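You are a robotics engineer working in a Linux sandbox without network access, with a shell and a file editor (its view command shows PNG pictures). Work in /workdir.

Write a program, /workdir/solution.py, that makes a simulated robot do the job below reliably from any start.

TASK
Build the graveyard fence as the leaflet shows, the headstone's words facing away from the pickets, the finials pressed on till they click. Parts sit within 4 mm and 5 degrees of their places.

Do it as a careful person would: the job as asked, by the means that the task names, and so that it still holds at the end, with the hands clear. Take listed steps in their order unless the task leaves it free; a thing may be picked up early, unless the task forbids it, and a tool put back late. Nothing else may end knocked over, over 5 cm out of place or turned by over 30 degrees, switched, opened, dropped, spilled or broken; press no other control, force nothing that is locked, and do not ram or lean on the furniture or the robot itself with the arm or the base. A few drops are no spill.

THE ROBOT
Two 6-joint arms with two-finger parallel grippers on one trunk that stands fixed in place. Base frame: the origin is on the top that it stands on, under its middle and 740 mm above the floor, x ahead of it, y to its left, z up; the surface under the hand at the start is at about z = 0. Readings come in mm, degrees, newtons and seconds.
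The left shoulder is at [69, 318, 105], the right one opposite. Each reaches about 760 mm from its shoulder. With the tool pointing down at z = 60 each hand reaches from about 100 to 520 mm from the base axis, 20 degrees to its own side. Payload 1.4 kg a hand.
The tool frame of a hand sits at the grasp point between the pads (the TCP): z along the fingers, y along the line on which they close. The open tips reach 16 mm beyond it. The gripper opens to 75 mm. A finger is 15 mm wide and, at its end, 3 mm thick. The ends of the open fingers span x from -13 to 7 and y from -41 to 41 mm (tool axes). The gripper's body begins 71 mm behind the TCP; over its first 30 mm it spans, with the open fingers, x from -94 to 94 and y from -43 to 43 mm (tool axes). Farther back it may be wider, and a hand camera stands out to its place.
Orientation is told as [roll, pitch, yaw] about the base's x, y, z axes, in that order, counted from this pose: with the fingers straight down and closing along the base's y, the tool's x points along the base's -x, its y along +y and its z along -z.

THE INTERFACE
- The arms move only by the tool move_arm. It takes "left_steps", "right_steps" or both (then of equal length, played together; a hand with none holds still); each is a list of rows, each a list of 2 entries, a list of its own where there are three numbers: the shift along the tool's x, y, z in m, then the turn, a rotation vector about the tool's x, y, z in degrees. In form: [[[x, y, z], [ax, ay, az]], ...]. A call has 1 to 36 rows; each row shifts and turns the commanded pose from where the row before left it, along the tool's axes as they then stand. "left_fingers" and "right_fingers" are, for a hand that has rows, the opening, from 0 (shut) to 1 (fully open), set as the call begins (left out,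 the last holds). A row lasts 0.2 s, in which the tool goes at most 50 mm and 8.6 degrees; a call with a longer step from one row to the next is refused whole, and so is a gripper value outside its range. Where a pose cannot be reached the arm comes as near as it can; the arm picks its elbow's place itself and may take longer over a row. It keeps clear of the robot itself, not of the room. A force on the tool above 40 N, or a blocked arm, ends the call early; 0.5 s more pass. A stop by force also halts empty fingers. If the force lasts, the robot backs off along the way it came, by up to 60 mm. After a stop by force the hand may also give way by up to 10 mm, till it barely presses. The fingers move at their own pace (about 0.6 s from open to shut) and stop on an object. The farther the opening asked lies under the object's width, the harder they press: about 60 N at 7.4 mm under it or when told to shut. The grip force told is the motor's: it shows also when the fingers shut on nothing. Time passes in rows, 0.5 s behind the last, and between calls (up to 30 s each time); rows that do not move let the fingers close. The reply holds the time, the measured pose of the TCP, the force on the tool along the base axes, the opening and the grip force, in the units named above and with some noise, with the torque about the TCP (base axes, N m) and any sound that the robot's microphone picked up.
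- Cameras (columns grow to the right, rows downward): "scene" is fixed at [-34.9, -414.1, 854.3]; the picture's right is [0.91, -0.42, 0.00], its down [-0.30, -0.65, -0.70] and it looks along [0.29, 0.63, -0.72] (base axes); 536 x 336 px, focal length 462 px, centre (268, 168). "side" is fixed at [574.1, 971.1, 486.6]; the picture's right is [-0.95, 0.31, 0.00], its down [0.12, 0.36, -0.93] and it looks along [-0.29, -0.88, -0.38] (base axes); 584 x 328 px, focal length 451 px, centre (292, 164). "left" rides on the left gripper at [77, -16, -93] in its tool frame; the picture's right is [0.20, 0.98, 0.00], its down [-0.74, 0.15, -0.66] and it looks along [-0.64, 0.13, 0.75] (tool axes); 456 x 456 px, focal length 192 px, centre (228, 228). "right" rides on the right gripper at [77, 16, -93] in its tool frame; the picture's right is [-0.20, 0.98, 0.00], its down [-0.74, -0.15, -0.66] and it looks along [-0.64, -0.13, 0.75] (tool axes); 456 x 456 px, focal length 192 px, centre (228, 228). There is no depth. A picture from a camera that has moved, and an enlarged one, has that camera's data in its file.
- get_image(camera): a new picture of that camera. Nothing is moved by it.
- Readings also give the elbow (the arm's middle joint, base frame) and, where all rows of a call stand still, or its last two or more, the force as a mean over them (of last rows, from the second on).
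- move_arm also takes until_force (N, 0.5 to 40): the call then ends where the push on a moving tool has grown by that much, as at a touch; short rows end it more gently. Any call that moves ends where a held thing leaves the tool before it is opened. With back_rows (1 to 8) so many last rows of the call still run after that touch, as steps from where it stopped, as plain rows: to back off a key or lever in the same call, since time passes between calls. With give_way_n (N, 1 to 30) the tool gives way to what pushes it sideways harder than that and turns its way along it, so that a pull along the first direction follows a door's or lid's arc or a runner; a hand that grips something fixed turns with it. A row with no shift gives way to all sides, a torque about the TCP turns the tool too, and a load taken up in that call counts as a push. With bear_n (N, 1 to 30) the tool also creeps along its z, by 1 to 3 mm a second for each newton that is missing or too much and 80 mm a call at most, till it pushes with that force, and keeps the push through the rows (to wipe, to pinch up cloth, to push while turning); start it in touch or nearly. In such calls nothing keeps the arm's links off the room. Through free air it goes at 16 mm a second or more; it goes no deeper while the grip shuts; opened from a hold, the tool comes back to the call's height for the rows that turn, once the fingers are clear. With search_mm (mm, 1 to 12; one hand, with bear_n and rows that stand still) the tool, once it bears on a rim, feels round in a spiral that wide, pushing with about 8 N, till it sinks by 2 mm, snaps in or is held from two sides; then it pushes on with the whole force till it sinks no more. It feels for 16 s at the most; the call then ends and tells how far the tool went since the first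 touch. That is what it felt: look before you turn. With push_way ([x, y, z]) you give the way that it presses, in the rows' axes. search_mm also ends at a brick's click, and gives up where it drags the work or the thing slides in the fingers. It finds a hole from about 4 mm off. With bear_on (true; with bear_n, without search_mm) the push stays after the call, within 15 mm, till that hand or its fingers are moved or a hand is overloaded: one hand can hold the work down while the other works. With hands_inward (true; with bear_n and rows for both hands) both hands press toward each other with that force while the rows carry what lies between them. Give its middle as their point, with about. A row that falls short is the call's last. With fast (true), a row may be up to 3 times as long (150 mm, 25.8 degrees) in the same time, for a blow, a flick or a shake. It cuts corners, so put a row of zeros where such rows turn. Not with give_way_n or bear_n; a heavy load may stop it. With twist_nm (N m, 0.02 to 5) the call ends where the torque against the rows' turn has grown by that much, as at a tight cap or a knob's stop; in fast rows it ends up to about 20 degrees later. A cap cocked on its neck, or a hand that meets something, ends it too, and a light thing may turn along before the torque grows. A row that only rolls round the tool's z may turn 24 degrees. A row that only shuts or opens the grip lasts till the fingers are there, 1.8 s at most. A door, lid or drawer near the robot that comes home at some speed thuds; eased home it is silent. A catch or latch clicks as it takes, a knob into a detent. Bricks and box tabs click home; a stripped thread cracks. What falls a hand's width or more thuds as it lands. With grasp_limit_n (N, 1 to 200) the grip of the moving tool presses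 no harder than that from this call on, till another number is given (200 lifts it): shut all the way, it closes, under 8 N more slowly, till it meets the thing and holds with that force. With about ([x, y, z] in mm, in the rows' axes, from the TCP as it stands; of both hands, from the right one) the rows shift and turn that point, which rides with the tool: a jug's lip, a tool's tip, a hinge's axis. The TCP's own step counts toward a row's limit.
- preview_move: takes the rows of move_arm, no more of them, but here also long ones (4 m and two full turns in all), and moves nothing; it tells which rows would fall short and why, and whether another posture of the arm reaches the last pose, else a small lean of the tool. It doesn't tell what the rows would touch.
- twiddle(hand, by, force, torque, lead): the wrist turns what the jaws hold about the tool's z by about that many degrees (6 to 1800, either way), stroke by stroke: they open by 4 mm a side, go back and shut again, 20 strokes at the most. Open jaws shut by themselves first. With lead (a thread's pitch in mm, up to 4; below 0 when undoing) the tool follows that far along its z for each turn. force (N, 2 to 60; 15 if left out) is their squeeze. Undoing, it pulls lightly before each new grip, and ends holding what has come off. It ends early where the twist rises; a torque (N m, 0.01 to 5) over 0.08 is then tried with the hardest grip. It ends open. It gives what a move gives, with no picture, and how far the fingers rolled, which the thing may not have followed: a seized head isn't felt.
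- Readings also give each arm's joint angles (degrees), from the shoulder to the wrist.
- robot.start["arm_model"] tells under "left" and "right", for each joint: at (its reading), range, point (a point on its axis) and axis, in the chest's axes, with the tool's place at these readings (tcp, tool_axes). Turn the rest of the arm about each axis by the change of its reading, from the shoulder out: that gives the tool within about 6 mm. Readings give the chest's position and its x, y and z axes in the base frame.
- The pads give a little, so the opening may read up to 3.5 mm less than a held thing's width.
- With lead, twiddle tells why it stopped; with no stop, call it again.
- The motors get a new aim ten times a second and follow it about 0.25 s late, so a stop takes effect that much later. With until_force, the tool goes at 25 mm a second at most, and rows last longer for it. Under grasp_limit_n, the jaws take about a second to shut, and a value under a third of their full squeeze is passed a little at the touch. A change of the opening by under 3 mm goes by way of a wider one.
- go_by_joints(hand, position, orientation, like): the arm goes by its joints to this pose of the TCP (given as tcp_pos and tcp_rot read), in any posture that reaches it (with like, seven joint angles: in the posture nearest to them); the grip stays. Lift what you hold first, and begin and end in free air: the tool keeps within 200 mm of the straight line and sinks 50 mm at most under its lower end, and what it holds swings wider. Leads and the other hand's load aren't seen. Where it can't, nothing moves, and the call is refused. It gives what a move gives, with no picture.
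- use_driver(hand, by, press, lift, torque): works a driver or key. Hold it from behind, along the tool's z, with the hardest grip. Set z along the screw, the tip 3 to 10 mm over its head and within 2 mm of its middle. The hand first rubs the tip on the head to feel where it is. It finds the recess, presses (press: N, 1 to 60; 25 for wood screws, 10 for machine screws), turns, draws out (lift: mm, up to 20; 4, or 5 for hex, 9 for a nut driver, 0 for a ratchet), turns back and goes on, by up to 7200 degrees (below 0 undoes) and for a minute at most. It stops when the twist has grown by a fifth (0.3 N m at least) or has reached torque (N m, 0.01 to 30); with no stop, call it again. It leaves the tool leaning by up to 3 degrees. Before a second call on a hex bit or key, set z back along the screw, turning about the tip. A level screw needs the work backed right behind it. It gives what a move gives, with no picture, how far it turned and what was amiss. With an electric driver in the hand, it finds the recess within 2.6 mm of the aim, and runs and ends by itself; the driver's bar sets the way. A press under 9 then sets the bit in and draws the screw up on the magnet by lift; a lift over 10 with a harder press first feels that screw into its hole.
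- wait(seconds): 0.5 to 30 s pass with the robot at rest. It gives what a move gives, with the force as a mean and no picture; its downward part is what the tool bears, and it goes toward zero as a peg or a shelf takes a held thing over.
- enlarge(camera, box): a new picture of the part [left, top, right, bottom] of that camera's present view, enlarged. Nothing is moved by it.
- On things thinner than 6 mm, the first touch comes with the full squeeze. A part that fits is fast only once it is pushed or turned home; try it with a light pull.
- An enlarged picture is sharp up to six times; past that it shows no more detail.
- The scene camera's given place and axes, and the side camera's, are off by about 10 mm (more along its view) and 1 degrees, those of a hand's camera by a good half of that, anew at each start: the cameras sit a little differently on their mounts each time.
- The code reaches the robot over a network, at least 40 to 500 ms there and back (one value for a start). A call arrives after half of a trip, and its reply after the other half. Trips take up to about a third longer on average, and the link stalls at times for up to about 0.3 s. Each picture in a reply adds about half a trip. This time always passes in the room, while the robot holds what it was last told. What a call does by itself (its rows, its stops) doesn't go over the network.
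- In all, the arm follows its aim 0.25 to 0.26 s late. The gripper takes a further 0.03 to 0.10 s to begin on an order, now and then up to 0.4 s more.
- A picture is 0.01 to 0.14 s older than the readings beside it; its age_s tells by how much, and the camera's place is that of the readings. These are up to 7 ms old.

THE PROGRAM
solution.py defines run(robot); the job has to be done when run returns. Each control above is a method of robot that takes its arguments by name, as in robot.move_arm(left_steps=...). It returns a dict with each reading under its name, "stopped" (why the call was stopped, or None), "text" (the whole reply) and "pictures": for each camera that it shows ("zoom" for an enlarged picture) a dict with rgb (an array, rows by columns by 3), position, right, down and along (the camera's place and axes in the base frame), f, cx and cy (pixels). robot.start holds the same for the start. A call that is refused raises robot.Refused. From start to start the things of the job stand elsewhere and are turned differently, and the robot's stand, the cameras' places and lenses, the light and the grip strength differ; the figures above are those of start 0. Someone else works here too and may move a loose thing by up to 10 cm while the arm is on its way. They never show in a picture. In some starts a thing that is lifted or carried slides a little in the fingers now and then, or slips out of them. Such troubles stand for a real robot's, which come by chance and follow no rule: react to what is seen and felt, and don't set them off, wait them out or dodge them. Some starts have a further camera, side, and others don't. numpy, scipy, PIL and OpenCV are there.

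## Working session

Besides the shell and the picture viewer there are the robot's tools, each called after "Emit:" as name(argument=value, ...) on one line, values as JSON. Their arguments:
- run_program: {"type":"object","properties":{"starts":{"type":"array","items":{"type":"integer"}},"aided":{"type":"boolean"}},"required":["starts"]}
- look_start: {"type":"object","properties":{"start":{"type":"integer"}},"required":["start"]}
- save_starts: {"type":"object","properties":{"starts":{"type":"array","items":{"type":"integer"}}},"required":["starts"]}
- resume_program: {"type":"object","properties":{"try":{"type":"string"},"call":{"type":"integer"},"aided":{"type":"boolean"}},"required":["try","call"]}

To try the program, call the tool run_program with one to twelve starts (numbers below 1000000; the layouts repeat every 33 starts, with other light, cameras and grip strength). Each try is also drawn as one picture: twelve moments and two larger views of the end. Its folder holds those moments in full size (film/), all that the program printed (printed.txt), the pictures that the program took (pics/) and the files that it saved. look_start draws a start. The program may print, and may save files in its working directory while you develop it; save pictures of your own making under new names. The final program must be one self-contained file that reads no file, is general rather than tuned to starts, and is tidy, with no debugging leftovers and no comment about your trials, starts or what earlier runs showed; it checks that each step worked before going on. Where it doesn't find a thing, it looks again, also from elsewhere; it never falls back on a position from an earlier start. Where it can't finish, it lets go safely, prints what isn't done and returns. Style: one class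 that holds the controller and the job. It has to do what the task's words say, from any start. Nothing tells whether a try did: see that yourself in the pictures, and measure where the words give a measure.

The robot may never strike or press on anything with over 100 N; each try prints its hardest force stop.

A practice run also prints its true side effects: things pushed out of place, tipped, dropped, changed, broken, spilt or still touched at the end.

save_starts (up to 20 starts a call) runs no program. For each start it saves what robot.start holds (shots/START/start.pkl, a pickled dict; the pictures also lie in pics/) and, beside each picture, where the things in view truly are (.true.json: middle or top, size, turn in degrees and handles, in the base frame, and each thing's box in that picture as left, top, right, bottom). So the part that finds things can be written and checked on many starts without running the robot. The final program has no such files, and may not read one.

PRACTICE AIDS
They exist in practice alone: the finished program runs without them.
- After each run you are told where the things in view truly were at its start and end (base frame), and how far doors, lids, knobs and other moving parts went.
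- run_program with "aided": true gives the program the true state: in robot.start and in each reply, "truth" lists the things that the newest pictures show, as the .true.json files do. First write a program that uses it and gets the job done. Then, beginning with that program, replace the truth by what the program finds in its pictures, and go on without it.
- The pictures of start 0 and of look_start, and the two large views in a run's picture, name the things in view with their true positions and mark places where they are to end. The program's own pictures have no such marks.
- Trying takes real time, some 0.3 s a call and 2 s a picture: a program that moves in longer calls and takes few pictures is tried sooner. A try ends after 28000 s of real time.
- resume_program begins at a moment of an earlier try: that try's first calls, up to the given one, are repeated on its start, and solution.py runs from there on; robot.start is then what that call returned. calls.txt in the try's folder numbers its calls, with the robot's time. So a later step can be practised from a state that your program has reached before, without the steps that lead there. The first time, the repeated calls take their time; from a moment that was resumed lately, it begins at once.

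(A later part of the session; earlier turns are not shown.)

```bash
cd /workdir && cat runs/048_start691/printed.txt | tail -20; tail -130 runs/048_start691/calls.txt | cut -c1-170; ls runs/048_start691/pics | tail -50 | tr '\n' ' '
```

```text
Setback: tall 1 is not where it was
Setback: tall 1 is not where it was
Setback: tall 1 is not where it was
Not done: tall 1
439 681.9 s move_arm
440 683.7 s move_arm
441 683.8 s get_image
442 684.4 s preview_move
443 687.8 s move_arm
444 687.9 s get_image
445 688.3 s preview_move
446 692.7 s move_arm
447 692.8 s preview_move
448 696.8 s move_arm
449 696.9 s preview_move
450 700.9 s move_arm
451 701.0 s get_image
452 701.2 s enlarge
453 701.5 s preview_move
454 705.5 s move_arm
455 705.7 s preview_move
456 709.3 s move_arm
457 710.3 s move_arm
458 711.7 s move_arm
459 713.5 s move_arm
460 713.6 s get_image
461 713.9 s enlarge
462 714.0 s enlarge
463 716.9 s preview_move
464 720.7 s move_arm
465 720.8 s get_image
466 721.0 s enlarge
467 721.2 s enlarge
468 723.3 s move_arm
469 723.4 s preview_move
470 727.8 s move_arm
471 727.9 s get_image
472 728.1 s preview_move
473 732.1 s move_arm
474 732.2 s preview_move
475 736.2 s move_arm
476 737.6 s move_arm
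477 737.7 s preview_move
478 739.7 s move_arm
479 741.5 s move_arm
480 741.6 s get_image
481 742.4 s preview_move
482 746.6 s move_arm
483 746.7 s get_image
484 747.0 s preview_move
485 751.4 s move_arm
486 751.5 s get_image
487 751.9 s preview_move
488 755.9 s move_arm
489 756.1 s preview_move
490 759.7 s move_arm
491 760.7 s move_arm
492 761.9 s move_arm
493 763.7 s move_arm
494 763.8 s get_image
495 764.1 s enlarge
496 764.2 s enlarge
497 765.6 s preview_move
498 767.2 s move_arm
499 767.3 s get_image
500 767.4 s get_image
501 767.8 s preview_move
502 775.6 s move_arm
503 777.6 s move_arm
504 777.7 s get_image
505 777.9 s enlarge
506 778.0 s enlarge
507 779.3 s go_by_joints
508 779.7 s preview_move
509 787.5 s move_arm
510 790.5 s move_arm
511 790.6 s get_image
512 790.7 s get_image
513 791.1 s preview_move
514 799.1 s move_arm
515 802.1 s move_arm
516 802.2 s get_image
517 802.4 s enlarge
518 802.5 s enlarge
519 802.9 s enlarge
520 803.4 s enlarge
521 804.4 s preview_move
522 812.2 s move_arm
523 816.0 s move_arm
524 816.0 s get_image
525 816.2 s get_image
526 816.5 s preview_move
527 824.3 s move_arm
528 827.9 s move_arm
529 828.0 s get_image
530 828.2 s enlarge
531 828.4 s enlarge
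532 829.7 s go_by_joints
533 830.1 s preview_move
534 837.9 s move_arm
535 841.1 s move_arm
536 841.2 s get_image
537 841.4 s get_image
538 841.7 s preview_move
539 849.5 s move_arm
540 852.8 s move_arm
541 852.8 s get_image
542 853.0 s enlarge
543 853.2 s enlarge
544 853.5 s enlarge
545 854.0 s enlarge
546 855.1 s preview_move
547 862.9 s move_arm
548 863.9 s move_arm
549 864.0 s get_image
550 864.2 s get_image
551 864.5 s preview_move
552 872.4 s move_arm
553 873.4 s move_arm
554 873.5 s get_image
555 873.6 s enlarge
556 873.8 s enlarge
557 875.1 s go_by_joints
558 875.5 s preview_move
559 883.4 s move_arm
560 884.8 s move_arm
561 884.9 s get_image
562 885.0 s get_image
563 885.4 s preview_move
564 893.2 s move_arm
565 894.6 s move_arm
566 894.7 s get_image
567 894.9 s enlarge
568 895.0 s enlarge
563_zoom.json 563_zoom.png 564_zoom.json 564_zoom.png 565_zoom.json 565_zoom.png 569_left.json 569_left.png 570_left.json 570_left.png 575_left.json 575_left.png 576_zoom.json 576_zoom.png 577_zoom.json 577_zoom.png 582_left.json 582_left.png 583_left.json 583_left.png 587_left.json 587_left.png 588_zoom.json 588_zoom.png 589_zoom.json 589_zoom.png 590_zoom.json 590_zoom.png 591_zoom.json 591_zoom.png 596_left.json 596_left.png 597_left.json 597_left.png 601_left.json 601_left.png 602_zoom.json 602_zoom.png 603_zoom.json 603_zoom.png 608_left.json 608_left.png 609_left.json 609_left.png 613_left.json 613_left.png 614_zoom.json 614_zoom.png 615_zoom.json 615_zoom.png 
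```

```bash
cd /workdir && wc -l src/*.py && cat src/e_job.py
```

```text
   478 src/a_model.py
   441 src/b_state.py
   353 src/c_find.py
   238 src/d_move.py
   528 src/e_job.py
    41 src/z_debug.py
  2079 total
    # ------------------------------------------------------------ handling one part

    def look(self, around=None, doubtful=()):
        """Takes in a picture from the hand and, if points are given, close-ups of them."""
        pictures, held = [self.snap(self.side)], self.held
        marks = self.orient(pictures[0], doubtful)
        if around is not None:
            pictures += [self.snap(camera, around, 14) for camera in self.fixed
                         if self.shows(camera, around)]
        if held:
            before = self.middle(held)
            self.loosen(held, IN_HAND)
        if held or doubtful or len(pictures) > 1:
            marks = self.absorb(pictures, doubtful=doubtful)
        for name, (share, count) in marks.items():
            standing = name not in ("base", held) and self.state[name][2, 3] < 2
            if (standing or name == "rail") and share < EXACT and count > 60:
                marks[name] = self.mend(pictures, name, share, count)
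        if held in marks:
            share, count = marks[held] if marks[held][0] > 0.8 else self.follow_slip(pictures)
            if share < 0.45 and count > 60 or np.linalg.norm(self.middle(held) - before) > 25:
                raise RuntimeError(f"{held} has shifted in the hand")
        return marks

    def follow_slip(self, pictures):
        """Finds how the held part has slid between the pads. Tells how it fits there."""
        self.loosen(self.held, SLIPPED)
        steps = lattice(span(10, 1), [0], span(10, 1), [0], span(16, 1), [0])
        seed = self.align(pictures, [self.held], self.tool() @ shift(z=5), steps)
        return self.absorb(pictures, [self.held], seed).get(self.held, (0, 0))

    def mend(self, pictures, name, share, count):
        """Looks whether a thing that fits poorly fits well a little way off or, as the rail may,
        some holes further along. Tells how it fits in the end."""
        state, doubt, place = dict(self.state), self.doubt.copy(), self.place(name)
        aside, unsure = (0, SLIPPED) if name == self.held else (30, ON_TABLE)
        steps = lattice(span(aside, 2), span(30, 2), [0], [0], [0], span(aside / 4, 2))
        near = state[name] @ inv(place) @ self.align(pictures, [name], place, steps)[name]
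        for holes in (0, -1, 1, -2, 2) if name == "rail" else [0]:
            self.put(name, near @ shift(y=holes * PITCH), unsure)
            better, shown = self.fit(pictures, [name]).get(name, (0, 0))
            self.note("MEND", name, round(share, 2), count, round(better, 2), shown, untwist(inv(state[name]) @ self.state[name]))  #D
            if (better > max(share + 0.12, 0.85) and better * shown > max(share, 0.6) * count
                    and not self.crowded(self.things[name], self.place(name), -3, (name, *HOUSED))):
                self.note("MENDED", name)  #D
                return better, shown
            self.state, self.doubt = dict(state), doubt.copy()
        return share, count

    def reconsider(self):
        """After a miss, trusts less in what the earlier pictures have told."""
        for name in self.landmarks()[1:]:
            self.loosen(name, np.multiply(NUDGED, 2))
        for camera in (self.side, *self.fixed):
            self.mistrust(camera)
        self.calibrated.discard(self.side)

    def shows(self, camera, points):
        """Whether a camera has a useful view of these points."""
        large = {name: body for name, body in self.bodies().items() if body[0] not in GRIPS}
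        return self.in_sight(self.lens[camera], points, large).mean() > 0.25

    def confirm(self, names, closely=False):
        """Checks that these parts are where they were, and forgets each that is not to be seen."""
        before = {name: self.middle(name) for name in names}
        for name in names:
            self.loosen(name, NUDGED)
        around = np.concatenate([self.skin(name) for name in names]) if closely else None
        for name, (share, count) in self.look(around, names).items():
            if name in names and share < PRESENT and count > 25:
                self.forget(name)
        for name in names:
            if name not in self.things or np.linalg.norm(self.middle(name) - before[name]) > 15:
                raise RuntimeError(f"{name} is not where it was")

    def forget(self, name):
        self.last_seen[name] = self.middle(name)
        del self.things[name]
        self.held = None if self.held == name else self.held
        self.words_known &= name != "stone"

    def locate(self, name):
        """Finds a missing part: first near where it was seen last, then on the whole table."""
        if name not in self.things:
            self.park()
            near = self.around(self.last_seen[name], 180) if name in self.last_seen else ()
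            if not (len(near) and self.track(name, near, 3) or self.track(name)):
                raise RuntimeError(f"{name} was not found")
        if name == "stone" and not self.words_known:
            self.read_words()

    def seat(self, name):
        """Where a part belongs."""
        owner, offset = self.seats[name]
        return self.state[owner] @ offset

    def offset(self, name, seat):
        """How far a part is from a seat: sideways and upward at its foot, and by what angle."""
        off = inv(seat) @ self.place(name)
        spins = turn(2, np.arange(0, 360, SYMMETRY[self.things[name]]))
        angle = (np.degrees(np.arccos(min(off[2, 2], 1))) if len(spins) > 2
                 else np.linalg.norm(untwist(off @ spins)[:, 3:], axis=1).min())
        return np.hypot(*off[:2, 3]), off[2, 3], angle

    def in_place(self, name):
        """Whether a part sits in its seat. A finial must also have clicked or, as a click between
        two moves can go unheard, have taken the hardest push in three separate grips."""
        aside, above, angle = self.offset(name, self.seat(name))
        self.note(" OFFSET", name, np.array([aside, above, angle]), name in self.clicked)  #D
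        fast = name not in FINIALS or name in self.clicked or self.misses[name, "click"] >= 3
        return fast and aside < 3 and abs(above) < 2.2 and angle < 4

    def plans(self, name, seat, entry, takes=None):
        """The ways to take a part that also let it be set down at a seat, best first. Each has
        a score, a grip and the readings on the way down to the part. takes keeps the ways down
        from one call to the next."""
        found, takes = [], {} if takes is None else takes
        for number, grip in enumerate(sorted(GRIPS[self.things[name]], key=lambda g: g["cost"])):
            if found and grip["cost"] > 23 - max(plan[0] for plan in found):
                break
            if number not in takes:
                takes[number] = self.approaches(name, self.state[name], grip["pose"] @ grip["cant"],
                                                RISE, grip["opening"])[:4]
            gives = takes[number] and self.approaches(name, seat, grip["pose"], entry + HOVER,
                                                      grip["width"] + RELEASE)
            if gives:
                found += [(score + gives[0][0] - grip["cost"], dict(grip, pose=spin @ grip["pose"]),
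                           column) for score, spin, column in takes[number]]
        return best_first(found)

    def take(self, name, plans):
        """Grips a part, looking at it on the way down."""
        self.note(" plans", name, [(round(float(p[0])), round(p[1]["cost"], 1)) for p in plans[:4]])  #D
        grip = next((grip for _, grip, column in plans[:14]
                     if self.travel(column, grip["opening"])), None)
        if grip is None:
            raise RuntimeError(f"{name} can't be reached")

        def over(height):
            return shift(z=height) @ self.state[name] @ grip["pose"] @ grip["cant"]

        pads = lattice([0], (-15, 15), [8])
        self.confirm([name], True)
        self.slide(over(22))
        self.settle(self.must_reach(over(22)), pads, (grip["opening"] - grip["width"]) / 4)
        self.shake(self.must_reach(over(0)), 18, self.joints[self.side])
        self.confirm([name])
        self.settle(self.must_reach(over(0)), pads, 1.8)
        self.note(" grasp", name, untwist(self.state[name]), "err", untwist(inv(over(0)) @ self.tool()), self.joints[self.side])  #D
        off = carry(inv(self.tool()) @ over(0), [0, 0, 0])
        self.play([self.command[self.side]] * 3, 0)
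        self.held, self.grip = name, dict(grip, tries=0)
        self.put(name, shift(off[0], 0, off[2]) @ inv(grip["pose"]), (2, 0.4, 2, 1.5, 2, 1.5))
        self.check_grip()

    def gripping(self):
        return -4.5 < self.width[self.side] - self.grip["width"] < 3

    def check_grip(self):
        if not self.gripping():
            raise RuntimeError(f"{self.held} is not held well")

    def lift(self):
        """Works the held part loose, raises it and sees how it sits in the hand."""
        threaded = self.held == "rail" and self.middle("rail")[2] > 100
        self.shake(self.must_reach(shift(z=14) @ self.tool()), 6, self.joints[self.side])
        self.slide(shift(z=(ENTRY["rail"] + HOVER if threaded else RISE) - 12) @ self.tool(), 16)
        self.check_grip()
        self.look(self.skin(self.held))
        self.note(" inhand", untwist(self.state[self.held] @ self.grip["pose"]), self.width[self.side])  #D

    def deliveries(self, seat, entry):
        """The ways down to a seat with the part as it now sits in the hand."""
        return self.approaches(self.held, seat, inv(self.state[self.held]), entry + HOVER,
                               self.grip["width"] + RELEASE)

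    def bring(self, seat, entry):
        """Carries the held part to above a seat. Tells its turn about its own axis there."""
        for _, spin, column in self.deliveries(seat, entry)[:10]:
            if self.travel(column):
                self.check_grip()
                self.look()
                return spin
        raise RuntimeError(f"there is no way to set {self.held} down")

    def line_up(self, seat, height, within=2.0):
        """Holds the part's foot right over a seat; seat() tells where that is now thought to be."""
        name = self.held
        skin = SHAPES[self.things[name]]["skin"]
        foot = skin[(carry(seat(), skin)[:, 2] < seat()[2, 3] + 5) & (np.abs(skin[:, 1]) < 50)]
        for round_ in range(4):
            tool = shift(z=height) @ seat() @ inv(self.state[name])
            joints, points = self.must_reach(tool), carry(self.state[name], foot)
            miss = self.miss(joints, points)
            self.note("  line", round(miss, 1), untwist(inv(seat()) @ self.place(name)), "inhand", untwist(self.state[name] @ self.grip["pose"]))  #D
            if round_ and miss < within:
                return
            if miss > 8:
                self.shake(joints, 18, self.joints[self.side])
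            self.settle(joints, points, 0.85 * within)
            self.check_grip()
            self.look(np.r_[self.skin(name), carry(seat(), foot) + [0, 0, height - 20]])

    def lower(self, seat, height, count):
        """Works the held part down toward this height over its seat. Tells how high it is left."""
        side, tool = self.side, shift(z=height) @ seat @ inv(self.state[self.held])
        self.shake(self.must_reach(tool), count, self.command[side] - self.trim[side])
        self.note("  lower", height, untwist(inv(seat) @ self.place(self.held)), self.reply[side + "_wrist_force"], self.width[side])  #D
        self.check_grip()
        return self.offset(self.held, seat)[1]

    def press(self, seat):
        """Pushes the held part straight down, harder each time, till it is home."""
        name, side = self.held, self.side
        joints = self.must_reach(seat @ inv(self.state[name]))
        frames = chain(side, joints)
        axes, points = joint_lines(side, frames)
        give = np.degrees(np.cross(axes, points - carry(frames[6], [0, 0, 8]))[:, 2] / STIFFNESS)
        for force in (6, 10, 15, 20) if name in FINIALS else (5,):
            if name in self.clicked or name not in FINIALS and self.offset(name, seat)[1] < 1:
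                return
            if not self.allowed([joints + give * (force + 2) / 1000]):
                return
            self.shake(joints + give * force / 1000, 10, self.command[side] - self.trim[side])
            self.note("  press", force, untwist(inv(seat) @ self.place(name)), self.reply[side + "_wrist_force"], self.width[side])  #D
        self.misses[name, "click"] += 1

    def enter(self, name):
        """Brings the held part to its seat and starts it in. Each time that it lands on the rim,
        the aim moves on along a spiral and allows for how the part drifts as it comes down."""
        entry, probe, drift = ENTRY[self.things[name]], PROBE[self.things[name]], np.zeros(2)
        spin = self.bring(self.seat(name), entry)

        def seat():
            return self.seat(name) @ shift(*aim) @ spin

        for _ in range(6):
            count = self.misses[name, "rim"] % 12
            aim = turn(2, 137.5 * count)[:2, 0] * probe * np.sqrt(count) - drift
            self.line_up(seat, entry + 5, 1.2 if count else 2)
            if self.lower(seat(), entry - 11, 16) < entry - 5 and self.offset(name, seat())[0] < 6:
                return
            self.misses[name, "rim"] += 1
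            landed = (inv(self.seat(name)) @ self.place(name))[:2, 3]
            drift = (drift + np.clip(landed - aim, -1.5, 1.5)) / 2
            self.slide(shift(z=entry + 8 - self.offset(name, seat())[1]) @ self.tool())
            self.look()
        self.reconsider()
        raise RuntimeError(f"{name} does not go in")

    def push_home(self, name):
        """Takes a part that has been started in all the way down, and lets it go."""
        seat, spins = self.seat(name), turn(2, np.arange(0, 360, SYMMETRY[self.things[name]]))
        spins = turn(2, np.arange(360)) if len(spins) > 2 else spins
        seat = max(seat @ spins, key=lambda place: place[:3, 0] @ self.place(name)[:3, 0])
        if self.offset(name, seat)[1] > 36:
            self.lower(seat, 26, 20)
        if self.lower(seat, -4, 14) > 8:
            self.lower(seat, -4, 14)
        self.press(seat)
        self.let_go(ENTRY[self.things[name]] + HOVER)

    def let_go(self, rise=RISE):
        """Takes the push off, opens the fingers, lifts the hand and looks at the part."""
        name, side = self.held, self.side
        self.play(np.linspace(self.command[side], self.joints[side] + self.trim[side], 3)[1:])
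        place = self.place(name)
        self.play([self.command[side]] * 2, min(self.width[side] + RELEASE, 75))
        self.held = None
        self.put(name, place, (1.5, 1.5, 3, 1.5, 1.5, 1.5))
        self.slide(shift(z=max(rise, RISE)) @ self.tool(), 16)
        self.confirm([name], True)

    # ------------------------------------------------------------ parts that lie badly

    def foresee(self, name, place):
        """The score with which a part at this place can be fitted in its turn, if need be after
        it has been stood up."""
        kept = dict(self.state), self.side, self.held
        for other in list(self.seats)[:list(self.seats).index(name)]:
            self.state[other] = self.seat(other)
        self.state[name], self.side, self.held = place, "left", None
        scores = [plan[0] for plan in self.plans(name, self.seat(name), ENTRY[self.things[name]])]
        if not scores and place[2, 2] < 0.5:
            upright = shift(*place[:2, 3]) @ turn(2, bearing((place - FOOT["left"])[:, 3]))
            scores = [plan[0] - 25 for spin in (0, 180)
                      for plan in self.plans(name, upright @ turn(2, spin), 20)]
        self.state, self.side, self.held = kept
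        return max(scores, default=-np.inf)

    def free_places(self, name):
        """Poses in which a part can rest on the bare table beside the base, the nearest first.
        Lying down, it points away from the working arm."""
        kind, cells = self.things[name], self.around(self.state["base"][:3, 3], 230)[::3]
        foot = self.state["left", "foot"][:3, 3]
        cells = cells[np.linalg.norm(cells - foot, axis=1) > 210]
        for cell in sorted(cells, key=lambda cell: np.linalg.norm(cell - self.middle(name))):
            for rest, period in RESTS[kind]:
                for heading in self.random.permutation(span(90, 30))[:3 if period else 1]:
                    place = shift(*cell[:2]) @ turn(2, bearing(cell - foot) + heading) @ rest
                    if not self.crowded(kind, place, 32, (name,)):
                        yield from place @ turn(2, np.arange(0, SYMMETRY[kind], 180))

    def best_place(self, name, drop=0):
        """A score and a free place to which the hand can move a part, to be fitted from there."""
        options, takes, easy, ease = [], {}, 0, EASY[self.things[name]]
        for place in islice(self.free_places(name), 100):
            above = shift(z=drop) @ place
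            ways = self.deliveries(above, 20) if self.held else self.plans(name, above, 20, takes)
            if ways:
                lack = np.clip(ease - self.foresee(name, place), 0, 70)
                options.append((min(ways[0][0], ease) + ways[0][0] / 10 - lack, above))
                easy += lack == 0
            if easy == 2 or not (self.held or any(takes.values())):
                break
        return max(options, key=lambda option: option[0], default=(-np.inf, None))

    def set_down(self, place, depth=0):
        """Stands the held part on the table, or in a socket of this depth, and lets it go."""
        place = place @ self.bring(place, max(depth, 20))
        self.line_up(lambda: place, depth + 7)
        if self.lower(place, -2, 14 + depth // 2) > 12 and depth:
            raise RuntimeError(f"{self.held} does not go back into its socket")
        self.let_go()

    def relocate(self, name, least=-np.inf):
        """Moves a part to a free place, if a hand can do that with more than the least score."""
        kept, choice = (self.joints, self.side), None
        self.joints = dict(self.parking)
        for self.side, cost in (("left", 0), ("right", 10)):
            cost += 6 * self.misses[name, self.side]
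            if least < 18 - cost:
                score, place = self.best_place(name)
                if score - cost > least:
                    least, choice = score - cost, (self.side, place)
        self.joints, self.side = kept
        if choice:
            side, place = choice
            self.note(" RELOCATE", name, side, round(least), untwist(place))  #D
            self.misses[name, side] += 1
            self.change_hand(side)
            self.take(name, self.plans(name, place, 20))
            self.lift()
            self.set_down(place)
            self.change_hand("left")
        return choice is not None

    def dislodge(self, name):
        """Moves a part that can't be fitted from where it lies, or else a loose one in its way."""
        self.inspect([name])
        beside = [other for other in self.undone() if other in self.things and other != name
                  and gap(self.skin(name)[None], *self.bodies()[other])[0] < 30]
        if not any(self.relocate(part) for part in [name] + beside):
            raise RuntimeError(f"no hand can get at {name}")

    def change_hand(self, side):
        if side != self.side:
            self.park()
            self.side = side
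        if side not in self.calibrated:
            self.calibrate_arm()

    def back_off(self):
        """After a mishap: brings the command back to where the arm is, and gets clear."""
        side, reply = self.side, self.reply
        if self.held and not self.gripping():
            self.forget(self.held)
        with suppress(self.robot.Refused):
            joints = solve_joints(side, inv(FOOT[side]) @ read_tool(reply, side))
            self.read(self.robot.go_by_joints(
                hand=side, position=reply[side + "_tcp_pos"], orientation=reply[side + "_tcp_rot"],
                like=reply[side + "_joint angles"]))
            self.command[side] = self.joints[side] if self.reply["stopped"] else joints
        with suppress(RuntimeError, self.robot.Refused):
            if not self.held and (reply[side + "_finger_force"] > 5 or self.width[side] < 5):
                self.play([self.command[side]] * 2, min(self.width[side] + RELEASE, 75))
            raised = self.must_reach(shift(z=40) @ self.tool())
            here, there = self.room(np.array([self.joints[side], raised]))
            if here < min(there + 2, TRAVEL_ROOM - 4):
                self.slide(shift(z=40) @ self.tool())

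    # ------------------------------------------------------------ the job

    def insist(self, step, *args):
        """Repeats a step till it tells that it is done, or the same mishap has come three times."""
        mishaps = Counter()
        for _ in range(12):
            try:
                if step(*args):
                    return True
            except (RuntimeError, self.robot.Refused) as mishap:
                self.note("MISHAP", mishap, self.width[self.side], self.tool()[:3, 3])  #D
                self.back_off()
                self.checkpoint("")  #D
                mishaps[str(mishap)] += 1
                if mishaps[str(mishap)] == 1:
                    print(f"Setback: {mishap}")
                if mishaps[str(mishap)] == 3:
                    break
        return False

    def empty_hand(self):
        """Puts down what a failed attempt has left in the hand: a picket back in the block if it
        can go there, anything else on the table."""
        name = self.held
        for socket in self.sockets(self.things[name]) if name in PICKETS else ():
            if (self.held and not self.crowded(self.things[name], socket, 0, (name, "block"))
                    and self.deliveries(socket, SOCKET_DEPTH)):
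                self.set_down(socket, SOCKET_DEPTH)
        for drop in (0, 20, 45):
            place = self.best_place(name, drop)[1] if self.held else None
            if place is not None:
                self.set_down(place)
        if self.held:
            raise RuntimeError(f"there is no place to put {name} down")
        self.change_hand("left")
        return True

    def make_handy(self, name):
        """Moves a loose part in good time if it would be out of reach in its turn."""
        self.empty_hand()
        self.locate(name)
        score = self.foresee(name, self.state[name])
        self.note(" foresee", name, round(score, 1))  #D
        if score < EASY[self.things[name]] - 7:
            self.relocate(name, score + 7)
        return True

    def fit_part(self, name):
        """One try at putting a part in its place. Tells whether it is there. A part that is still
        in the hand after two tries is put down and taken anew."""
        if self.held != name or self.side != "left" or self.grip["tries"] >= 2:
            self.empty_hand()
            self.locate(name)
            if self.in_place(name):
                return True
            plans = self.plans(name, self.seat(name), ENTRY[self.things[name]])
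            if not plans and not self.started(name):
                self.dislodge(name)
                return False
            self.take(name, plans)
            if not self.started(name):
                self.lift()
        self.grip["tries"] += 1
        if not self.started(name):
            self.enter(name)
        self.push_home(name)
        if not self.in_place(name):
            self.reconsider()
            self.calibrate_arm()
            self.inspect([name])
        return self.in_place(name)

    def started(self, name):
        """Whether a part is already part of the way into its seat."""
        aside, above, angle = self.offset(name, self.seat(name))
        return aside < 5 and above < ENTRY[self.things[name]] - 5 and angle < 10

    def read_leaflet(self):
        """Gives each part its seat, in the leaflet's order: name -> (what it sits on, where)."""
        self.seats["stone"] = "base", shift(-40, 0, 12)
        base, foot = self.state["base"], FOOT["left"][:3, 3]
        for names, holes in ((PICKETS[:2], HOLES[1:3]), (PICKETS[2:], HOLES[::3])):
            names = sorted(names, key=lambda name: name in self.things
                           and np.linalg.norm(self.middle(name) - base[:3, 3]))
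            holes = sorted(holes, key=lambda y: -np.linalg.norm(carry(base, [0, y, 0]) - foot))
            self.seats.update({name: ("base", shift(0, y, 12)) for name, y in zip(names, holes)})
        pickets = list(self.seats)[1:]
        self.seats["rail"] = "base", shift(z=110)
        for name, picket in zip(FINIALS, pickets[2:] + pickets[:2]):
            top = SHAPES[picket.split()[0]]["high"][2]
            self.seats[name] = picket, shift(z=top - ENTRY["finial"])

    def inspect(self, names):
        """Looks at these parts from the hand, then with the arm out of the fixed cameras' way."""
        beside = [1.25 * self.skin(name)[::10] - 0.25 * self.middle(name) for name in names]
        for _ in self.hand_views(np.concatenate(beside), 1):
            self.confirm(names)
        self.park()
        self.confirm(names, True)

    def review(self):
        """Checks that the parts that were fitted are still there."""
        self.empty_hand()
        fitted = sorted(set(PARTS) - set(self.undone()))
        if fitted:
            self.inspect(fitted)
        return True

    def assemble(self, names):
        """Fits these parts in their order and looks the fence over. Tells whether all sit well.
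        Only a finial may be passed over."""
        for name in names:
            self.note("=====", name); self.checkpoint(name)  #D
            if not self.insist(self.fit_part, name) and name not in FINIALS:
                break
        self.insist(self.review)
        return not set(names) & set(self.undone())

    def undone(self):
        """The parts that are not in their places."""
        return [name for name in PARTS
                if not (name in self.seats and name in self.things and self.in_place(name))]

    def work(self):
        """Clears the loose parts out of tight corners, then builds the fence. The finials go on
        only when all that they lock in has been checked."""
        for name in FINIALS + ["rail"]:
            self.insist(self.make_handy, name)
        for stage in ([name for name in self.seats if name not in FINIALS], list(self.seats)):
            if not any(self.assemble(stage) for _ in range(3)):
                return

    def build(self):
        """Does the whole job, ends with the hands clear, and tells how it went."""
        if self.insist(self.survey):
            self.read_leaflet()
            self.checkpoint("")  #D
            self.work()
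            self.insist(self.empty_hand)
        self.insist(self.park)
        undone = self.undone()
        print("Not done: " + ", ".join(undone) if undone else "The fence is built.")
        self.note("END", undone)  #D


def run(robot):
    FenceBuilder(robot).build()
```

```bash
cd /workdir && cat src/b_state.py src/c_find.py
```

```text
# ---------------------------------------------------------------- the kit

# The ways a thing can rest on the table, each with the turn after which it looks the same again.
# The first is how it is laid out; pickets and headstone are laid out in their holders.
RESTS = {
    "base": [(shift(), 360)],
    "block": [(shift(), 90)],
    "filled-holder": [(shift(), 180)],
    "leaflet": [(shift(), 360)],
    "tall": [(shift(-82, 0, 7.8) @ turn(1, 87.1), 360)],
    "short": [(shift(-67, 0, 7.8) @ turn(1, 87.1), 360)],
    "finial": [(shift(), 0), (shift(-22, 0, 13.5) @ turn(1, 97), 360)],
    "stone": [(shift(), 180), (shift(-38, 0, 7) @ turn(1, 90), 360),
              (shift(0, 38, 28) @ turn(0, 90), 360)],
    "rail": [(shift(), 180)],
}
LARGE = ["base", "block", "filled-holder", "rail"]
PICKETS = ["tall 0", "tall 1", "short 0", "short 1"]
FINIALS = ["finial 0", "finial 1", "finial 2", "finial 3"]
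HOUSED = ["stone", *PICKETS]
PARTS = [*HOUSED, "rail", *FINIALS]


def grips(points, pad, headings, tilts, best, width, openings, cants=(0,), cost=0):
    """Ways to hold a part: the tool's pose on it, a cost, the width held and the opening. The
    first point and the first opening are the best ones. A hand that is short of room may come
    canted to one side; the closing pads then tip the part into line."""
    choices = product(points, headings, tilts, openings, cants)
    return [{"pose": shift(*point) @ lean(heading, tilt) @ inv(shift(*pad)),
             "cant": shift(*pad) @ turn(0, cant) @ inv(shift(*pad)),
             "width": width, "opening": opening,
             "cost": cost + abs(tilt - best) / 5 + (openings[0] - opening) / 4 + abs(cant) / 2.5
             + np.linalg.norm(np.subtract(point, points[0])) / 10}
            for point, heading, tilt, opening, cant in choices]


def pinches(heights, pad, headings, width, openings, cost, cants=(0,)):
    """Fingertip grips for a part that lies on its side, with the hand either way round."""
    return [grip for best in (90, -90)
            for grip in grips([(0, 0, z) for z in heights], (0, 0, pad), headings,
                              best + span(35, 11.5), best, width, openings, cants, cost)]


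PICKET_GRIPS = (grips([(0, 0, 119)], (-2, 0, 4), [0], (25, 35, 45), 40, 16, [42])
                + pinches((72, 116, 45, 20), 11, [0], 16, (42, 28), 3))
GRIPS = {
    "stone": grips([(0, 0, 54)], (-2, 0, 3), (-90, 90), (-15, 0, 15, 30, 45), 15, 14, [40])
    + grips([(0, 0, 50)], (-2, 0, 8), (-90, 90), (-75, -60, -45, 60), 15, 14, [40], cost=3)
    + pinches((40, 50, 22), 11.5, (0, 180), 56, [75], 4)
    + pinches([40], 14, (0, 180), 56, [70], 9, (0, -8, 8)),
    "tall": PICKET_GRIPS,
    "short": PICKET_GRIPS,
    "rail": grips([(0, y, 8) for y in (0, -30, 30, -60, 60, -90, 90, -108, 108)], (0, 0, 10.5),
                  [90], (-10, 0, 8, 14, 20, 28), 10, 32, (58, 45)),
    "finial": grips([(0, 0, 12)], (0, 0, 8), [0], (-20, -10, 0, 10, 18, 26, 34, 45), 24, 23,
                    (46, 35))
    + grips([(0, 0, 16)], (0, 0, 7), [0], (-10, 0, 10, 20), 20, 23, [39], (-16, -8, 8, 16))
    + grips([(0, 0, 28)], (-1, 0, 7), [0], (45, 55), -5, 20.4, (46, 35))
    + grips([(0, 0, 14)], (0, 0, 12), [0], (30, 40, 50), 20, 23, [34], cost=8)
    + pinches([10], 8, [0], 23, [46], 7) + pinches([10], 11.5, [0], 23, [35], 11),
}
SYMMETRY = {"stone": 360, "tall": 15, "short": 15, "rail": 180, "finial": 15}  # turns that fit too
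ENTRY = {"stone": 13.5, "tall": 32, "short": 32, "rail": 67, "finial": 14}  # how far each goes in
PROBE = {"stone": 0.3, "tall": 1.3, "short": 1.3, "rail": 1.3, "finial": 1.1}  # step of a new aim
EASY = {"stone": 5, "tall": 5, "short": 5, "rail": 0, "finial": 16}  # score of a plan with room
RISE, HOVER = 55, 22  # the straight way above a part, and above the mouth of a seat
RELEASE = 16  # how far the fingers open to let go
FIXTURES = ("base", "block", "holder", "filled-holder")  # fastened to the table
BEARERS = ("base", "block", "holder", "rail", "shoulder")  # a fallen part may lie on these
LOOKALIKE = {"tall": "short", "short": "tall"}
TABLE = lattice(np.arange(-20, 641, 20), np.arange(-300, 701, 20), [15])  # where things are sought
STRIPS = {"leaflet 0": shift(y=250), "leaflet 1": shift(y=-450)}  # the table's far side, by halves
STRIP = lattice(np.arange(460, 701, 20), span(300, 20), [15])
UP = np.array([0, 0, 1.0])

# Keeping clear.
TRAVEL_ROOM = 18
MARGINS, SELF_MARGIN = {"leaflet": 6, "mast": 3}, 3  # further room, and room for the own arm
HEIGHT = {"left": 63, "right": 105}  # above the loose things on each arm's side
PARKING = {"left": (135, 110, 85, 60), "right": (-60, -90, -120)}  # headings from the arm's foot
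STANCES = ((500, 45), (530, 50))  # a parked hand's reach and tilt, with the elbow well bent
SHOULDERS = [(side, "shoulder") for side in HAND]

# Judging pictures.
LIKELY, CLEAR = 0.47, 0.62  # marks from which a find is looked at closely, and believed
FIRM, LOST = 0.72, 0.5  # shares of the fixtures' outlines: a camera rightly and wrongly placed
PRESENT, EXACT = 0.55, 0.78  # shares of a thing's outline: it is there, and fit to steer by

# Doubts: standard deviations of a shift and a turn, or of the six joints.
CAMERA_DOUBT = (8, 8, 18, 0.8, 0.8, 0.8)
ARM_DOUBTS = {"foot": (22, 22, 5, 1, 1, 1.5), "zero": (1.3, 1.3, 1.3, 2.6, 1.8, 2.4),
              "sag": (0, 2, 3, 5, 5, 0), "gain": (0.003, 0.01, 0.01, 0.005, 0.005, 0.002)}
PLAY = np.array([0.15, 0.08, 0.06, 0.1, 0.15, 0.2])  # slack in the joints
WANDER = np.array([0.7, 0.7, 0.7, 0.15, 0.15, 0.15])  # error of the tool that goes with posture
ON_TABLE = (4, 4, 0.2, 0.1, 0.1, 4)  # a thing just found standing on the table
IN_SOCKET = (2, 2, 0.3, 2, 2, 1)  # a picket just found standing, perhaps with a lean
FALLEN = (4, 4, 1.5, 3, 3, 5)  # a part just found lying
NUDGED = (1, 1, 0.2, 0.5, 0.5, 1)  # a thing that may have been touched
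IN_HAND = (0.6, 0.05, 0.6, 0.1, 0.5, 0.1)  # a held part, from one look to the next
SLIPPED = (4, 0.3, 4, 1, 6, 1)  # a held part that is not seen where it was


def firmness(marks):
    """The share of the fixtures' outlines that was found in a picture, and their length in it."""
    share, count = np.array([marks.get(name, (0, 0)) for name in FIXTURES]).T
    return share @ count / max(count.sum(), 1), count.sum()


class FenceBuilder:
    """The controller and the job."""

    def __init__(self, robot):
        self.robot, self.reply = robot, robot.start
        self.random = np.random.default_rng(0)
        self.last_seen, self.seats, self.clicked, self.misses = {}, {}, set(), Counter()
        self.held, self.grip, self.words_known = None, None, False
        self.lens = {name: develop(p, name) for name, p in robot.start["pictures"].items()}
        self.fixed = [name for name in self.lens if name not in HAND]
        self.joints, self.command, self.trim, self.told_mount, self.width = {}, {}, {}, {}, {}
        for side in HAND:
            tool = read_tool(robot.start, side)
            self.joints[side] = self.command[side] = solve_joints(side, inv(FOOT[side]) @ tool)
            self.trim[side], self.width[side] = np.zeros(6), robot.start[side + "_width"]
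            self.told_mount[side] = inv(tool) @ camera_pose(self.lens[side])
        self.begin_estimate()
        self.parking = {}
        for self.side in ("right", "left"):
            self.parking[self.side] = self.choose_parking()

    # ------------------------------------------------------------ the estimate

    def begin_estimate(self):
        """Forgets all that was seen, and takes the cameras and the arms to be as they are told."""
        self.state, self.index, self.doubt = {}, {}, np.zeros((0, 0))
        self.things, self.calibrated = {}, set()
        for camera in self.fixed:
            self.declare(camera, camera_pose(self.lens[camera]), CAMERA_DOUBT)
        for side in HAND:
            self.declare((side, "mount"), self.told_mount[side], (4, 4, 9, 0.4, 0.4, 0.4))
            for key, doubt in dict(ARM_DOUBTS, play=PLAY, wander=WANDER).items():
                value = {"foot": FOOT[side], "sag": SAG}.get(key, np.zeros(6))
                self.declare((side, key), value, doubt)

    def mistrust(self, camera):
        """Adds doubt about where a camera is."""
        blocks = {(camera, key): np.multiply(doubt, 0.6) for key, doubt in ARM_DOUBTS.items()}
        for name, doubt in (blocks if camera in HAND else {camera: CAMERA_DOUBT}).items():
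            self.doubt[self.index[name], self.index[name]] += np.diag(np.square(doubt))

    def declare(self, name, value, doubt):
        """Starts one block of the filter anew. It is a pose or a vector of six."""
        if name not in self.index:
            self.index[name] = slice(len(self.doubt), len(self.doubt) + 6)
            self.doubt = np.pad(self.doubt, (0, 6))
        at = self.index[name]
        self.state[name] = value
        self.doubt[at] = self.doubt[:, at] = 0
        self.doubt[at, at] = np.diag((np.zeros(6) + doubt) ** 2)

    def loosen(self, name, doubt):
        """Adds doubt about a thing's pose, told along the axes of the table or of the hand."""
        axes, at = np.kron(np.eye(2), self.state[name][:3, :3]), self.index[name]
        if name == self.held:  # it turns about the pads, not about its own foot
            axes[3:, :3] = np.radians(np.cross(np.eye(3), self.state[name][:3, 3])) @ axes[:3, :3]
        self.doubt[at, at] += axes.T @ np.diag(np.square(doubt)) @ axes

    def put(self, name, place, doubt):
        """Enters a thing at this pose: in the room or, if it is held, in the hand."""
        self.things[name] = name.split()[0]
        self.declare(name, place, 0)
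        self.loosen(name, doubt)

    def fade(self, name, keep, doubt):
        """Lets an error that goes with the posture be partly forgotten."""
        at, keep = self.index[name], np.zeros(6) + keep
        self.state[name] = self.state[name] * keep
        self.doubt[at] *= keep[:, None]
        self.doubt[:, at] *= keep
        self.doubt[at, at] += np.diag((1 - keep ** 2) * doubt ** 2)

    def joint_error(self, side, joints):
        """True angles less read ones, and how that depends on the filter's blocks."""
        frames = chain(side, joints)
        axes, points = joint_lines(side, frames)
        lever = np.cross(axes, points - carry(frames[5], [45, 0, 0]))[..., 2] / 1000
        terms = {"zero": 1, "play": 1, "sag": np.moveaxis(lever, 0, -1), "gain": joints - POSTURE}
        return sum(self.state[side, key] * term for key, term in terms.items()), terms

    def frames(self, side, joints=None):
        """Where the links and the tool truly are at these readings (or at the present ones)."""
        joints = self.joints[side] if joints is None else joints
        frames = self.state[side, "foot"] @ chain(side, joints + self.joint_error(side, joints)[0])
        frames[6] = frames[6] @ twist(self.state[side, "wander"])
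        return frames

    def joints_for(self, tool, margin=2.5):
        """The readings at which the tool truly has this pose; None if it is out of reach."""
        side = self.side
        true = solve_joints(side, inv(self.state[side, "foot"]) @ tool
                            @ twist(-self.state[side, "wander"]))
        joints = true - self.joint_error(side, true - self.state[side, "zero"])[0]
        return joints if min((joints - LOWEST).min(), (HIGHEST - joints).min()) > margin else None

    def tool(self):
        return self.frames(self.side)[6]

    def place(self, name):
        return self.tool() @ self.state[name] if name == self.held else self.state[name]

    def middle(self, name):
        return carry(self.place(name), SHAPES[name.split()[0]]["middle"])

    def skin(self, name):
        return carry(self.place(name), SHAPES[self.things[name]]["skin"])

    def eye(self, camera):
        if camera in HAND:
            return self.frames(camera)[6] @ self.state[camera, "mount"]
        return self.state[camera]

    def arm_bodies(self, side, joints=None, width=None):
        """An arm's limbs at these readings and this opening: name -> (shape, pose)."""
        frames = self.frames(side, joints)
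        half = (self.width[side] if width is None else width) / 2
        hand = {"palm": shift(), "camera": turn(2, 12 * HAND[side]),
                "finger+": shift(y=half), "finger-": shift(y=-half)}
        places = dict(zip(LIMBS, frames), **{kind: frames[6] @ at for kind, at in hand.items()})
        return {(side, kind): (kind, place) for kind, place in places.items()}

    def bodies(self):
        """All that is known to be in the room: name -> (shape, pose)."""
        out = {name: (kind, self.place(name)) for name, kind in self.things.items()}
        out["mast"] = "mast", shift(*(self.state["left", "foot"] - FOOT["left"])[:2, 3])
        return {**out, **self.arm_bodies("left"), **self.arm_bodies("right")}

    def sway(self, name):
        """How a camera or a body moves in the room (shift at the origin, turn) with the state."""
        out = np.zeros((6, len(self.doubt)))

        def rides_on(block, place):
            axes, spin = place[:3, :3], np.radians(place[:3, :3])
            out[:, self.index[block]] = np.block([[axes, np.cross(place[:3, 3], spin.T).T],
                                                  [0 * axes, spin]])

        side = self.side if name == self.held else name[0] if isinstance(name, tuple) else name
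        if side in HAND:
            frames = self.frames(side)
            axes, points = joint_lines(side, frames)
            screws = np.radians(np.c_[np.cross(points, axes), axes].T)
            for key, term in self.joint_error(side, self.joints[side])[1].items():
                out[:, self.index[side, key]] = screws * term
            rides_on((side, "foot"), self.state[side, "foot"])
            rides_on((side, "wander"), frames[6])
        if name in HAND:
            rides_on((name, "mount"), self.eye(name))
        elif name in self.state:
            rides_on(name, self.place(name))
        return out

    # ------------------------------------------------------------ seeing

    def snap(self, camera, around=None, border=8):
        """A new picture, enlarged round the given points if there are any."""
        lens, frame = self.lens[camera], None
        if around is not None:
            pixels = project(lens, carry(inv(self.eye(camera)), around))
            low = np.clip(pixels.min(0) - border, 0, lens["size"])
            high = np.clip(pixels.max(0) + border, 0, lens["size"])
            half = lens["size"] / 2 * max(((high - low) / lens["size"]).max(), 1 / 5.5)
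            centre = np.clip((low + high) / 2, half, lens["size"] - half)
            if half[0] < 0.42 * lens["size"][0]:
                frame = [round(v) for v in np.r_[centre - half, centre + half]]
        if frame:
            picture = self.robot.enlarge(camera=camera, box=frame)["pictures"]["zoom"]
        else:
            picture = self.robot.get_image(camera=camera)["pictures"][camera]
< truncated lines 277-537 >
... place, -4, unsure)
                       and self.shows(picture["camera"], carry(place, SHAPES[kind]["skin"])))
            guesses = list(islice(guesses, 12)) + self.sockets(kind)
            rated, refuted = [self.rate(picture, wanted[0], place) for place in guesses], []
            self.note("   rated", kind, sorted([r[1:] for r in self.rated if r[1] > 0.35], key=lambda r: -r[0])[:4]); self.rated.clear()  #D
            for mark, place in best_first(rated):
                if (not wanted or mark < LIKELY or self.crowded(kind, place, -3, unlike + unsure)
                        or sum(np.linalg.norm(place[:3, 3] - at) < 12 for at in refuted) > 1):
                    continue
                if self.admit(picture, wanted[0], place):
                    wanted.pop(0)
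                else:
                    refuted.append(place[:3, 3])

    def find_leaflets(self, picture):
        """Looks for the leaflet in each half of the table's far side, so as to keep clear of it.
        Only the scene camera is sure to face the printed side."""
        for name, strip in STRIPS.items():
            if name not in self.things and picture["camera"] == "scene":
                found = self.sweep(picture, "leaflet", RESTS["leaflet"], carry(strip, STRIP))
                guesses = [place for score, place in found if score > 0.25
                           and place[0, 3] > 400 and abs(place[1, 3] - strip[1, 3]) < 330]
                rated = [self.rate(picture, name, place) for place in guesses[:8]]
                for _, place in best_first(rated)[:1]:
                    self.admit(picture, name, place)

    def sockets(self, kind):
        """The poses in which the block, the holder or the fence itself may keep such a part."""
        out = [self.seat(name) for name in self.seats
               if name.split()[0] == kind and name in self.last_seen and name not in self.things]
        if kind in ("tall", "short") and "block" in self.things:
            out += [self.state["block"] @ shift(x, y, 6) for x, y in SOCKETS]
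        if kind == "stone" and "holder" in self.things:
            out.append(self.state["holder"] @ shift(z=6))
        return out

    def lookout(self, cells, face=UP):
        """Joint angles from which the hand's camera sees the most of these cells, best first;
        face is the normal of the surface that they lie in."""
        foot, found = self.state[self.side, "foot"][:3, 3], []
        bodies = {name: body for name, body in self.bodies().items() if name[0] != self.side}
        lowest = max(150, self.floor() + 30)
        for spread in np.linspace(0, 1, 600):  # the easy postures are tried first
            target = cells[self.random.integers(len(cells))]
            heading = bearing(target - foot) + self.random.normal(0, 40 + 60 * spread)
            tilt, height, slant = self.random.uniform((0, lowest, 5 - 10 * spread), (35, 290, 30))
            ahead = (height + 75 - target[2]) * np.tan(np.radians(tilt + slant)) - 77 - 1.3 * tilt
            joints = self.joints_for(shift(*target[:2], height) @ turn(2, heading) @ shift(-ahead)
                                     @ lean(0, tilt), 5)
            if len(found) == 40:
                break
            if joints is not None and self.room(joints[None], 75, (), 63)[0] > 30:
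                eye = self.frames(self.side, joints)[6] @ self.state[self.side, "mount"]
                seen = self.in_sight(self.lens[self.side], cells,
                                     {**bodies, **self.arm_bodies(self.side, joints)}, eye=eye)
                sight = cells - eye[:3, 3]
                seen &= (np.linalg.norm(sight, axis=1) < 450) & (np.abs(unit(sight) @ face) > 0.35)
                found.append((seen.mean() - effort(joints - self.joints[self.side]) / 2000,
                              joints, seen))
        return [(joints, seen) for _, joints, seen in best_first(found) if seen.any()]

    def hand_views(self, cells, count, face=UP):
        """Pictures from the hand, taken from one place after another till the cells are covered."""
        for _ in range(count):
            for joints, seen in self.lookout(cells, face)[:5] if len(cells) else ():
                if self.travel([joints], 75):
                    cells = cells[~seen]
                    yield self.snap(self.side)
                    break

    def views(self, cells, count, face=UP):
        """Pictures of these cells, each with its share of them: the fixed cameras' come first."""
        tiles = ((cells - cells.min(0)) // 340) @ [1, 10, 0]
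        for camera in self.fixed:
            eye = self.eye(camera)
            shown = (in_frame(self.lens[camera], carry(inv(eye), cells))
                     & (np.abs(unit(cells - eye[:3, 3]) @ face) > 0.2))
            for tile in np.unique(tiles):
                part = cells[(tiles == tile) & shown]
                if len(part):
                    yield self.snap(camera, np.r_[part, part + [0, 0, 70]]), part
        for picture in self.hand_views(cells, count, face):
            near = np.linalg.norm(cells - self.eye(self.side)[:3, 3], axis=1) < 520
            yield picture, cells[near]

    def search(self, names, cells=TABLE, count=8):
        """Looks for those of these things that are missing, till all are found."""
        views = self.views(cells, count)
        while not all(name in self.things for name in names):
            picture, part = next(views, (None, None))
            if picture is None:
                return False
            self.orient(picture)
            self.detect(picture, names, part)
        return True

    def unexplained(self, picture):
        """A picture with all that is known blanked out; of the things on which a part may come
        to lie, only the edges."""
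        eye, (width, height), bodies = picture["eye"], picture["size"], self.bodies()
        rows, columns = np.arange(1, height, 3), np.arange(1, width, 3)
        rays = (lattice(rows, columns)[:, ::-1] - [picture["cx"], picture["cy"]]) / picture["f"]
        far, mask = carry(eye, 2000 * np.c_[rays, np.ones(len(rays))]), np.ones(len(rays), np.uint8)
        for name, (kind, place) in bodies.items():
            if kind not in BEARERS and name != (picture["camera"], "camera"):
                mask[hidden(far, eye[:3, 3], kind, place, 10 if kind == "leaflet" else 3)] = 0
        mask = cv2.resize(mask.reshape(len(rows), -1), (width, height))
        for name, edges in self.outlines(picture, self.landmarks()).items():
            points = carry(inv(eye) @ bodies[name][1], edges[:, POINT])
            for pixel, depth in zip(project(picture, points).round().astype(int), points[:, 2]):
                cv2.circle(mask, pixel.tolist(), max(2, round(3 * picture["f"] / depth)), 0, -1)
        return dict(picture, mask=mask > 0, fields={})

    def leads(self, picture, name, cells):
        """The poses at which a picture seems to show a part that may have fallen. A guess that
        lies inside something is raised toward the camera."""
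        kind, eye, guesses = name.split()[0], picture["eye"], []
        cells = cells[in_frame(picture, carry(inv(eye), cells), 0)]
        for score, place in self.sweep(self.unexplained(picture), kind, RESTS[kind], cells)[:12]:
            rises = np.outer(np.arange(0, 100, 4), unit(eye[:3, 3] - place[:3, 3]))
            free = (shift(*rise) @ place for rise in rises if score > 0.25)
            guesses += islice((at for at in free if not self.crowded(kind, at, -3, SHOULDERS)), 1)
        out = []
        for mark, place in best_first([self.rate(picture, name, place) for place in guesses]):
            middle = carry(place, SHAPES[kind]["middle"][None, None])
            if mark > LIKELY and all(gap(middle, kind, other)[0] > 0 for other in out):
                out.append(place)
                self.note("   lead", picture["camera"], round(float(mark), 2), middle[0, 0], place[:3, 2] * 100)  #D
        return out[:2]

    def triangulate(self, pictures, kind, lead, frame):
        """The pose that two pictures agree on, of those that look like the lead in the first.
        The frame has its z along the first line of sight, and the part's length in its yz plane."""
        moves = lattice([0], span(30, 2.5), span(25, 2.5)) @ frame[:3, :3].T
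        skin, found = SHAPES[kind]["skin"][::4], []
        for depth, angle in product((0, -50, -100, -150), span(120, 4)):
            place = frame @ shift(z=depth) @ turn(0, angle) @ inv(frame) @ lead
            one, other = (self.likeness(picture, kind, place, moves, 2.5) for picture in pictures)
            points = carry(place, skin) + moves[:, None]
            moved = np.linalg.norm(points - carry(lead, skin), axis=2).mean(1)
            scores = ((np.minimum(one, other) + one + other) / 3 - (points[..., 2].min(1) < -3)
                      - np.minimum(moved / 150, 0.06 + moved / 2000))
            best = scores.argmax()
            found.append((scores[best], lead if moved[best] < 4 else shift(*moves[best]) @ place))
        self.note("   both", pictures[1]["camera"], [(round(float(s), 2), carry(p, SHAPES[kind]["middle"]).round(), (p[:3, 2] * 100).round()) for s, p in best_first(found)[:1]])  #D
        return next((place for score, place in best_first(found)[:30]
                     if score > 0.15 and not self.crowded(kind, place, -4, SHOULDERS)), None)

    def track(self, name, cells=TABLE, count=8):
        """Looks for a part that may lie anyhow. One picture leaves open how far off and how steep
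        it is; a second one from elsewhere settles that."""
        kind = name.split()[0]
        body = SHAPES[kind]
        for first, part in self.views(cells, count):
            self.orient(first)
            self.detect(first, [name], part[:0])
            if name in self.things:
                return True
            blanked = self.unexplained(first)
            for lead in self.leads(first, name, part):
                middle = carry(lead, body["middle"])
                sight = unit(middle - first["eye"][:3, 3])
                face = unit(np.cross(lead[:3, np.argmax(body["high"] - body["low"])], sight))
                frame = pose(np.c_[face, np.cross(sight, face), sight], middle)
                points = np.concatenate([carry(lead, body["skin"][::5]) - k * sight
                                         for k in (0, 20, 50, 110)])
                for second, _ in self.views(points, 2, face):
                    self.orient(second)
                    place = self.triangulate([blanked, self.unexplained(second)], kind, lead, frame)
                    if place is not None and self.admit(second, name, place):
                        return True
        return False

    def read_words(self):
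        """Turns the headstone's frame so that its words lie on the side of -x."""
        patch = lattice([7.5], span(19, 1), np.arange(28, 60))
        beside = carry(self.state["stone"], lattice((-9, 9), (-28, 28), (20, 60)))
        for picture, _ in self.views(beside, 3, self.state["stone"][:3, 0]):
            self.loosen("stone", NUDGED)
            share = self.orient(picture).get("stone", [0])[0]
            sight = unit(carry(inv(self.state["stone"]), picture["eye"][:3, 3]) - [0, 0, 44])
            points = carry(self.state["stone"], patch * [np.sign(sight[0]), 1, 1])
            others = {name: body for name, body in self.bodies().items() if name != "stone"}
            if share > 0.6 and abs(sight[0]) > 0.2 and self.in_sight(picture, points, others).all():
                pixels = project(picture, carry(inv(picture["eye"]), points))[None]
                dark, usual = np.percentile(sample(picture["layers"], pixels)[..., 0], (6, 70))
                lettered, blank = dark < 0.8 * usual, dark > 0.9 * usual
                self.note("words", picture["camera"], sight, round(dark / usual, 2))  #D
                if lettered or blank:
                    if lettered == (sight[0] > 0):
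                        self.put("stone", self.state["stone"] @ turn(2, 180), NUDGED)
                    self.words_known = True
                    return
        self.forget("stone")
        raise RuntimeError("the headstone's words can't be seen")

    def survey(self):
        """Finds the kit, and brings the cameras and the working arm into line with it."""
        for self.side in ("right", "left"):
            self.park()
        self.begin_estimate()
        for side in HAND:
            self.calibrate_mount(self.lens[side])
        for camera in self.fixed:
            picture = self.snap(camera)
            self.orient(picture)
            self.detect(picture, LARGE)
            self.find_leaflets(picture)
        if not self.search(["base", "block"]):
            raise RuntimeError("the base or the picket block was not found")
        cells = np.concatenate([self.around(self.middle("block"), 70) + z * UP for z in (0, 105)])
        self.search(PICKETS, cells, 0)
        self.anchor()
        self.calibrate_arm()
        self.state["right", "foot"] = self.bodies()["mast"][1] @ FOOT["right"]
        self.park()
        for camera in self.fixed:
            picture = self.snap(camera)
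            self.orient(picture)
            self.find_leaflets(picture)
        if not self.search(PICKETS, cells):
            raise RuntimeError("the pickets can't be told apart")
        self.park()
        self.search(LARGE + FINIALS)
        if self.things.pop("filled-holder", None):
            self.put("holder", self.state["filled-holder"], NUDGED)
            self.put("stone", self.state["filled-holder"] @ shift(z=6), NUDGED)
        return True

    def anchor(self):
        """From here on all is told relative to the base, which is set level. The other things and
        the fixed cameras are to be measured anew."""
        for name in self.landmarks():
            place = self.state[name]
            if name not in PICKETS:
                place = shift(*place[:3, 3]) @ turn(2, bearing(place[:, 0]))
            self.put(name, place, np.multiply(self.first_doubt(name, place), name != "base"))
        for camera in self.fixed:
            self.declare(camera, self.state[camera], CAMERA_DOUBT)

    def calibrate_arm(self):
        """Looks at the base from the hand, which tells the filter the arm's errors."""
        good = 0
        for y in (-110, 130, 0) * 3:
            cells = self.around(carry(self.state["base"], [0, y, 0]), 130)
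            for picture in self.hand_views(cells, 1):
                share, count = firmness(self.orient(picture, least=FIRM))
                good += share > FIRM and count > 150
            if good == 3:
                self.calibrated.add(self.side)
                return
        raise RuntimeError(f"the {self.side} hand's camera does not find the base")

    @staticmethod
    def around(point, radius):
        """The table's cells near a point."""
        return TABLE[np.linalg.norm(TABLE[:, :2] - point[:2], axis=1) < radius]
```

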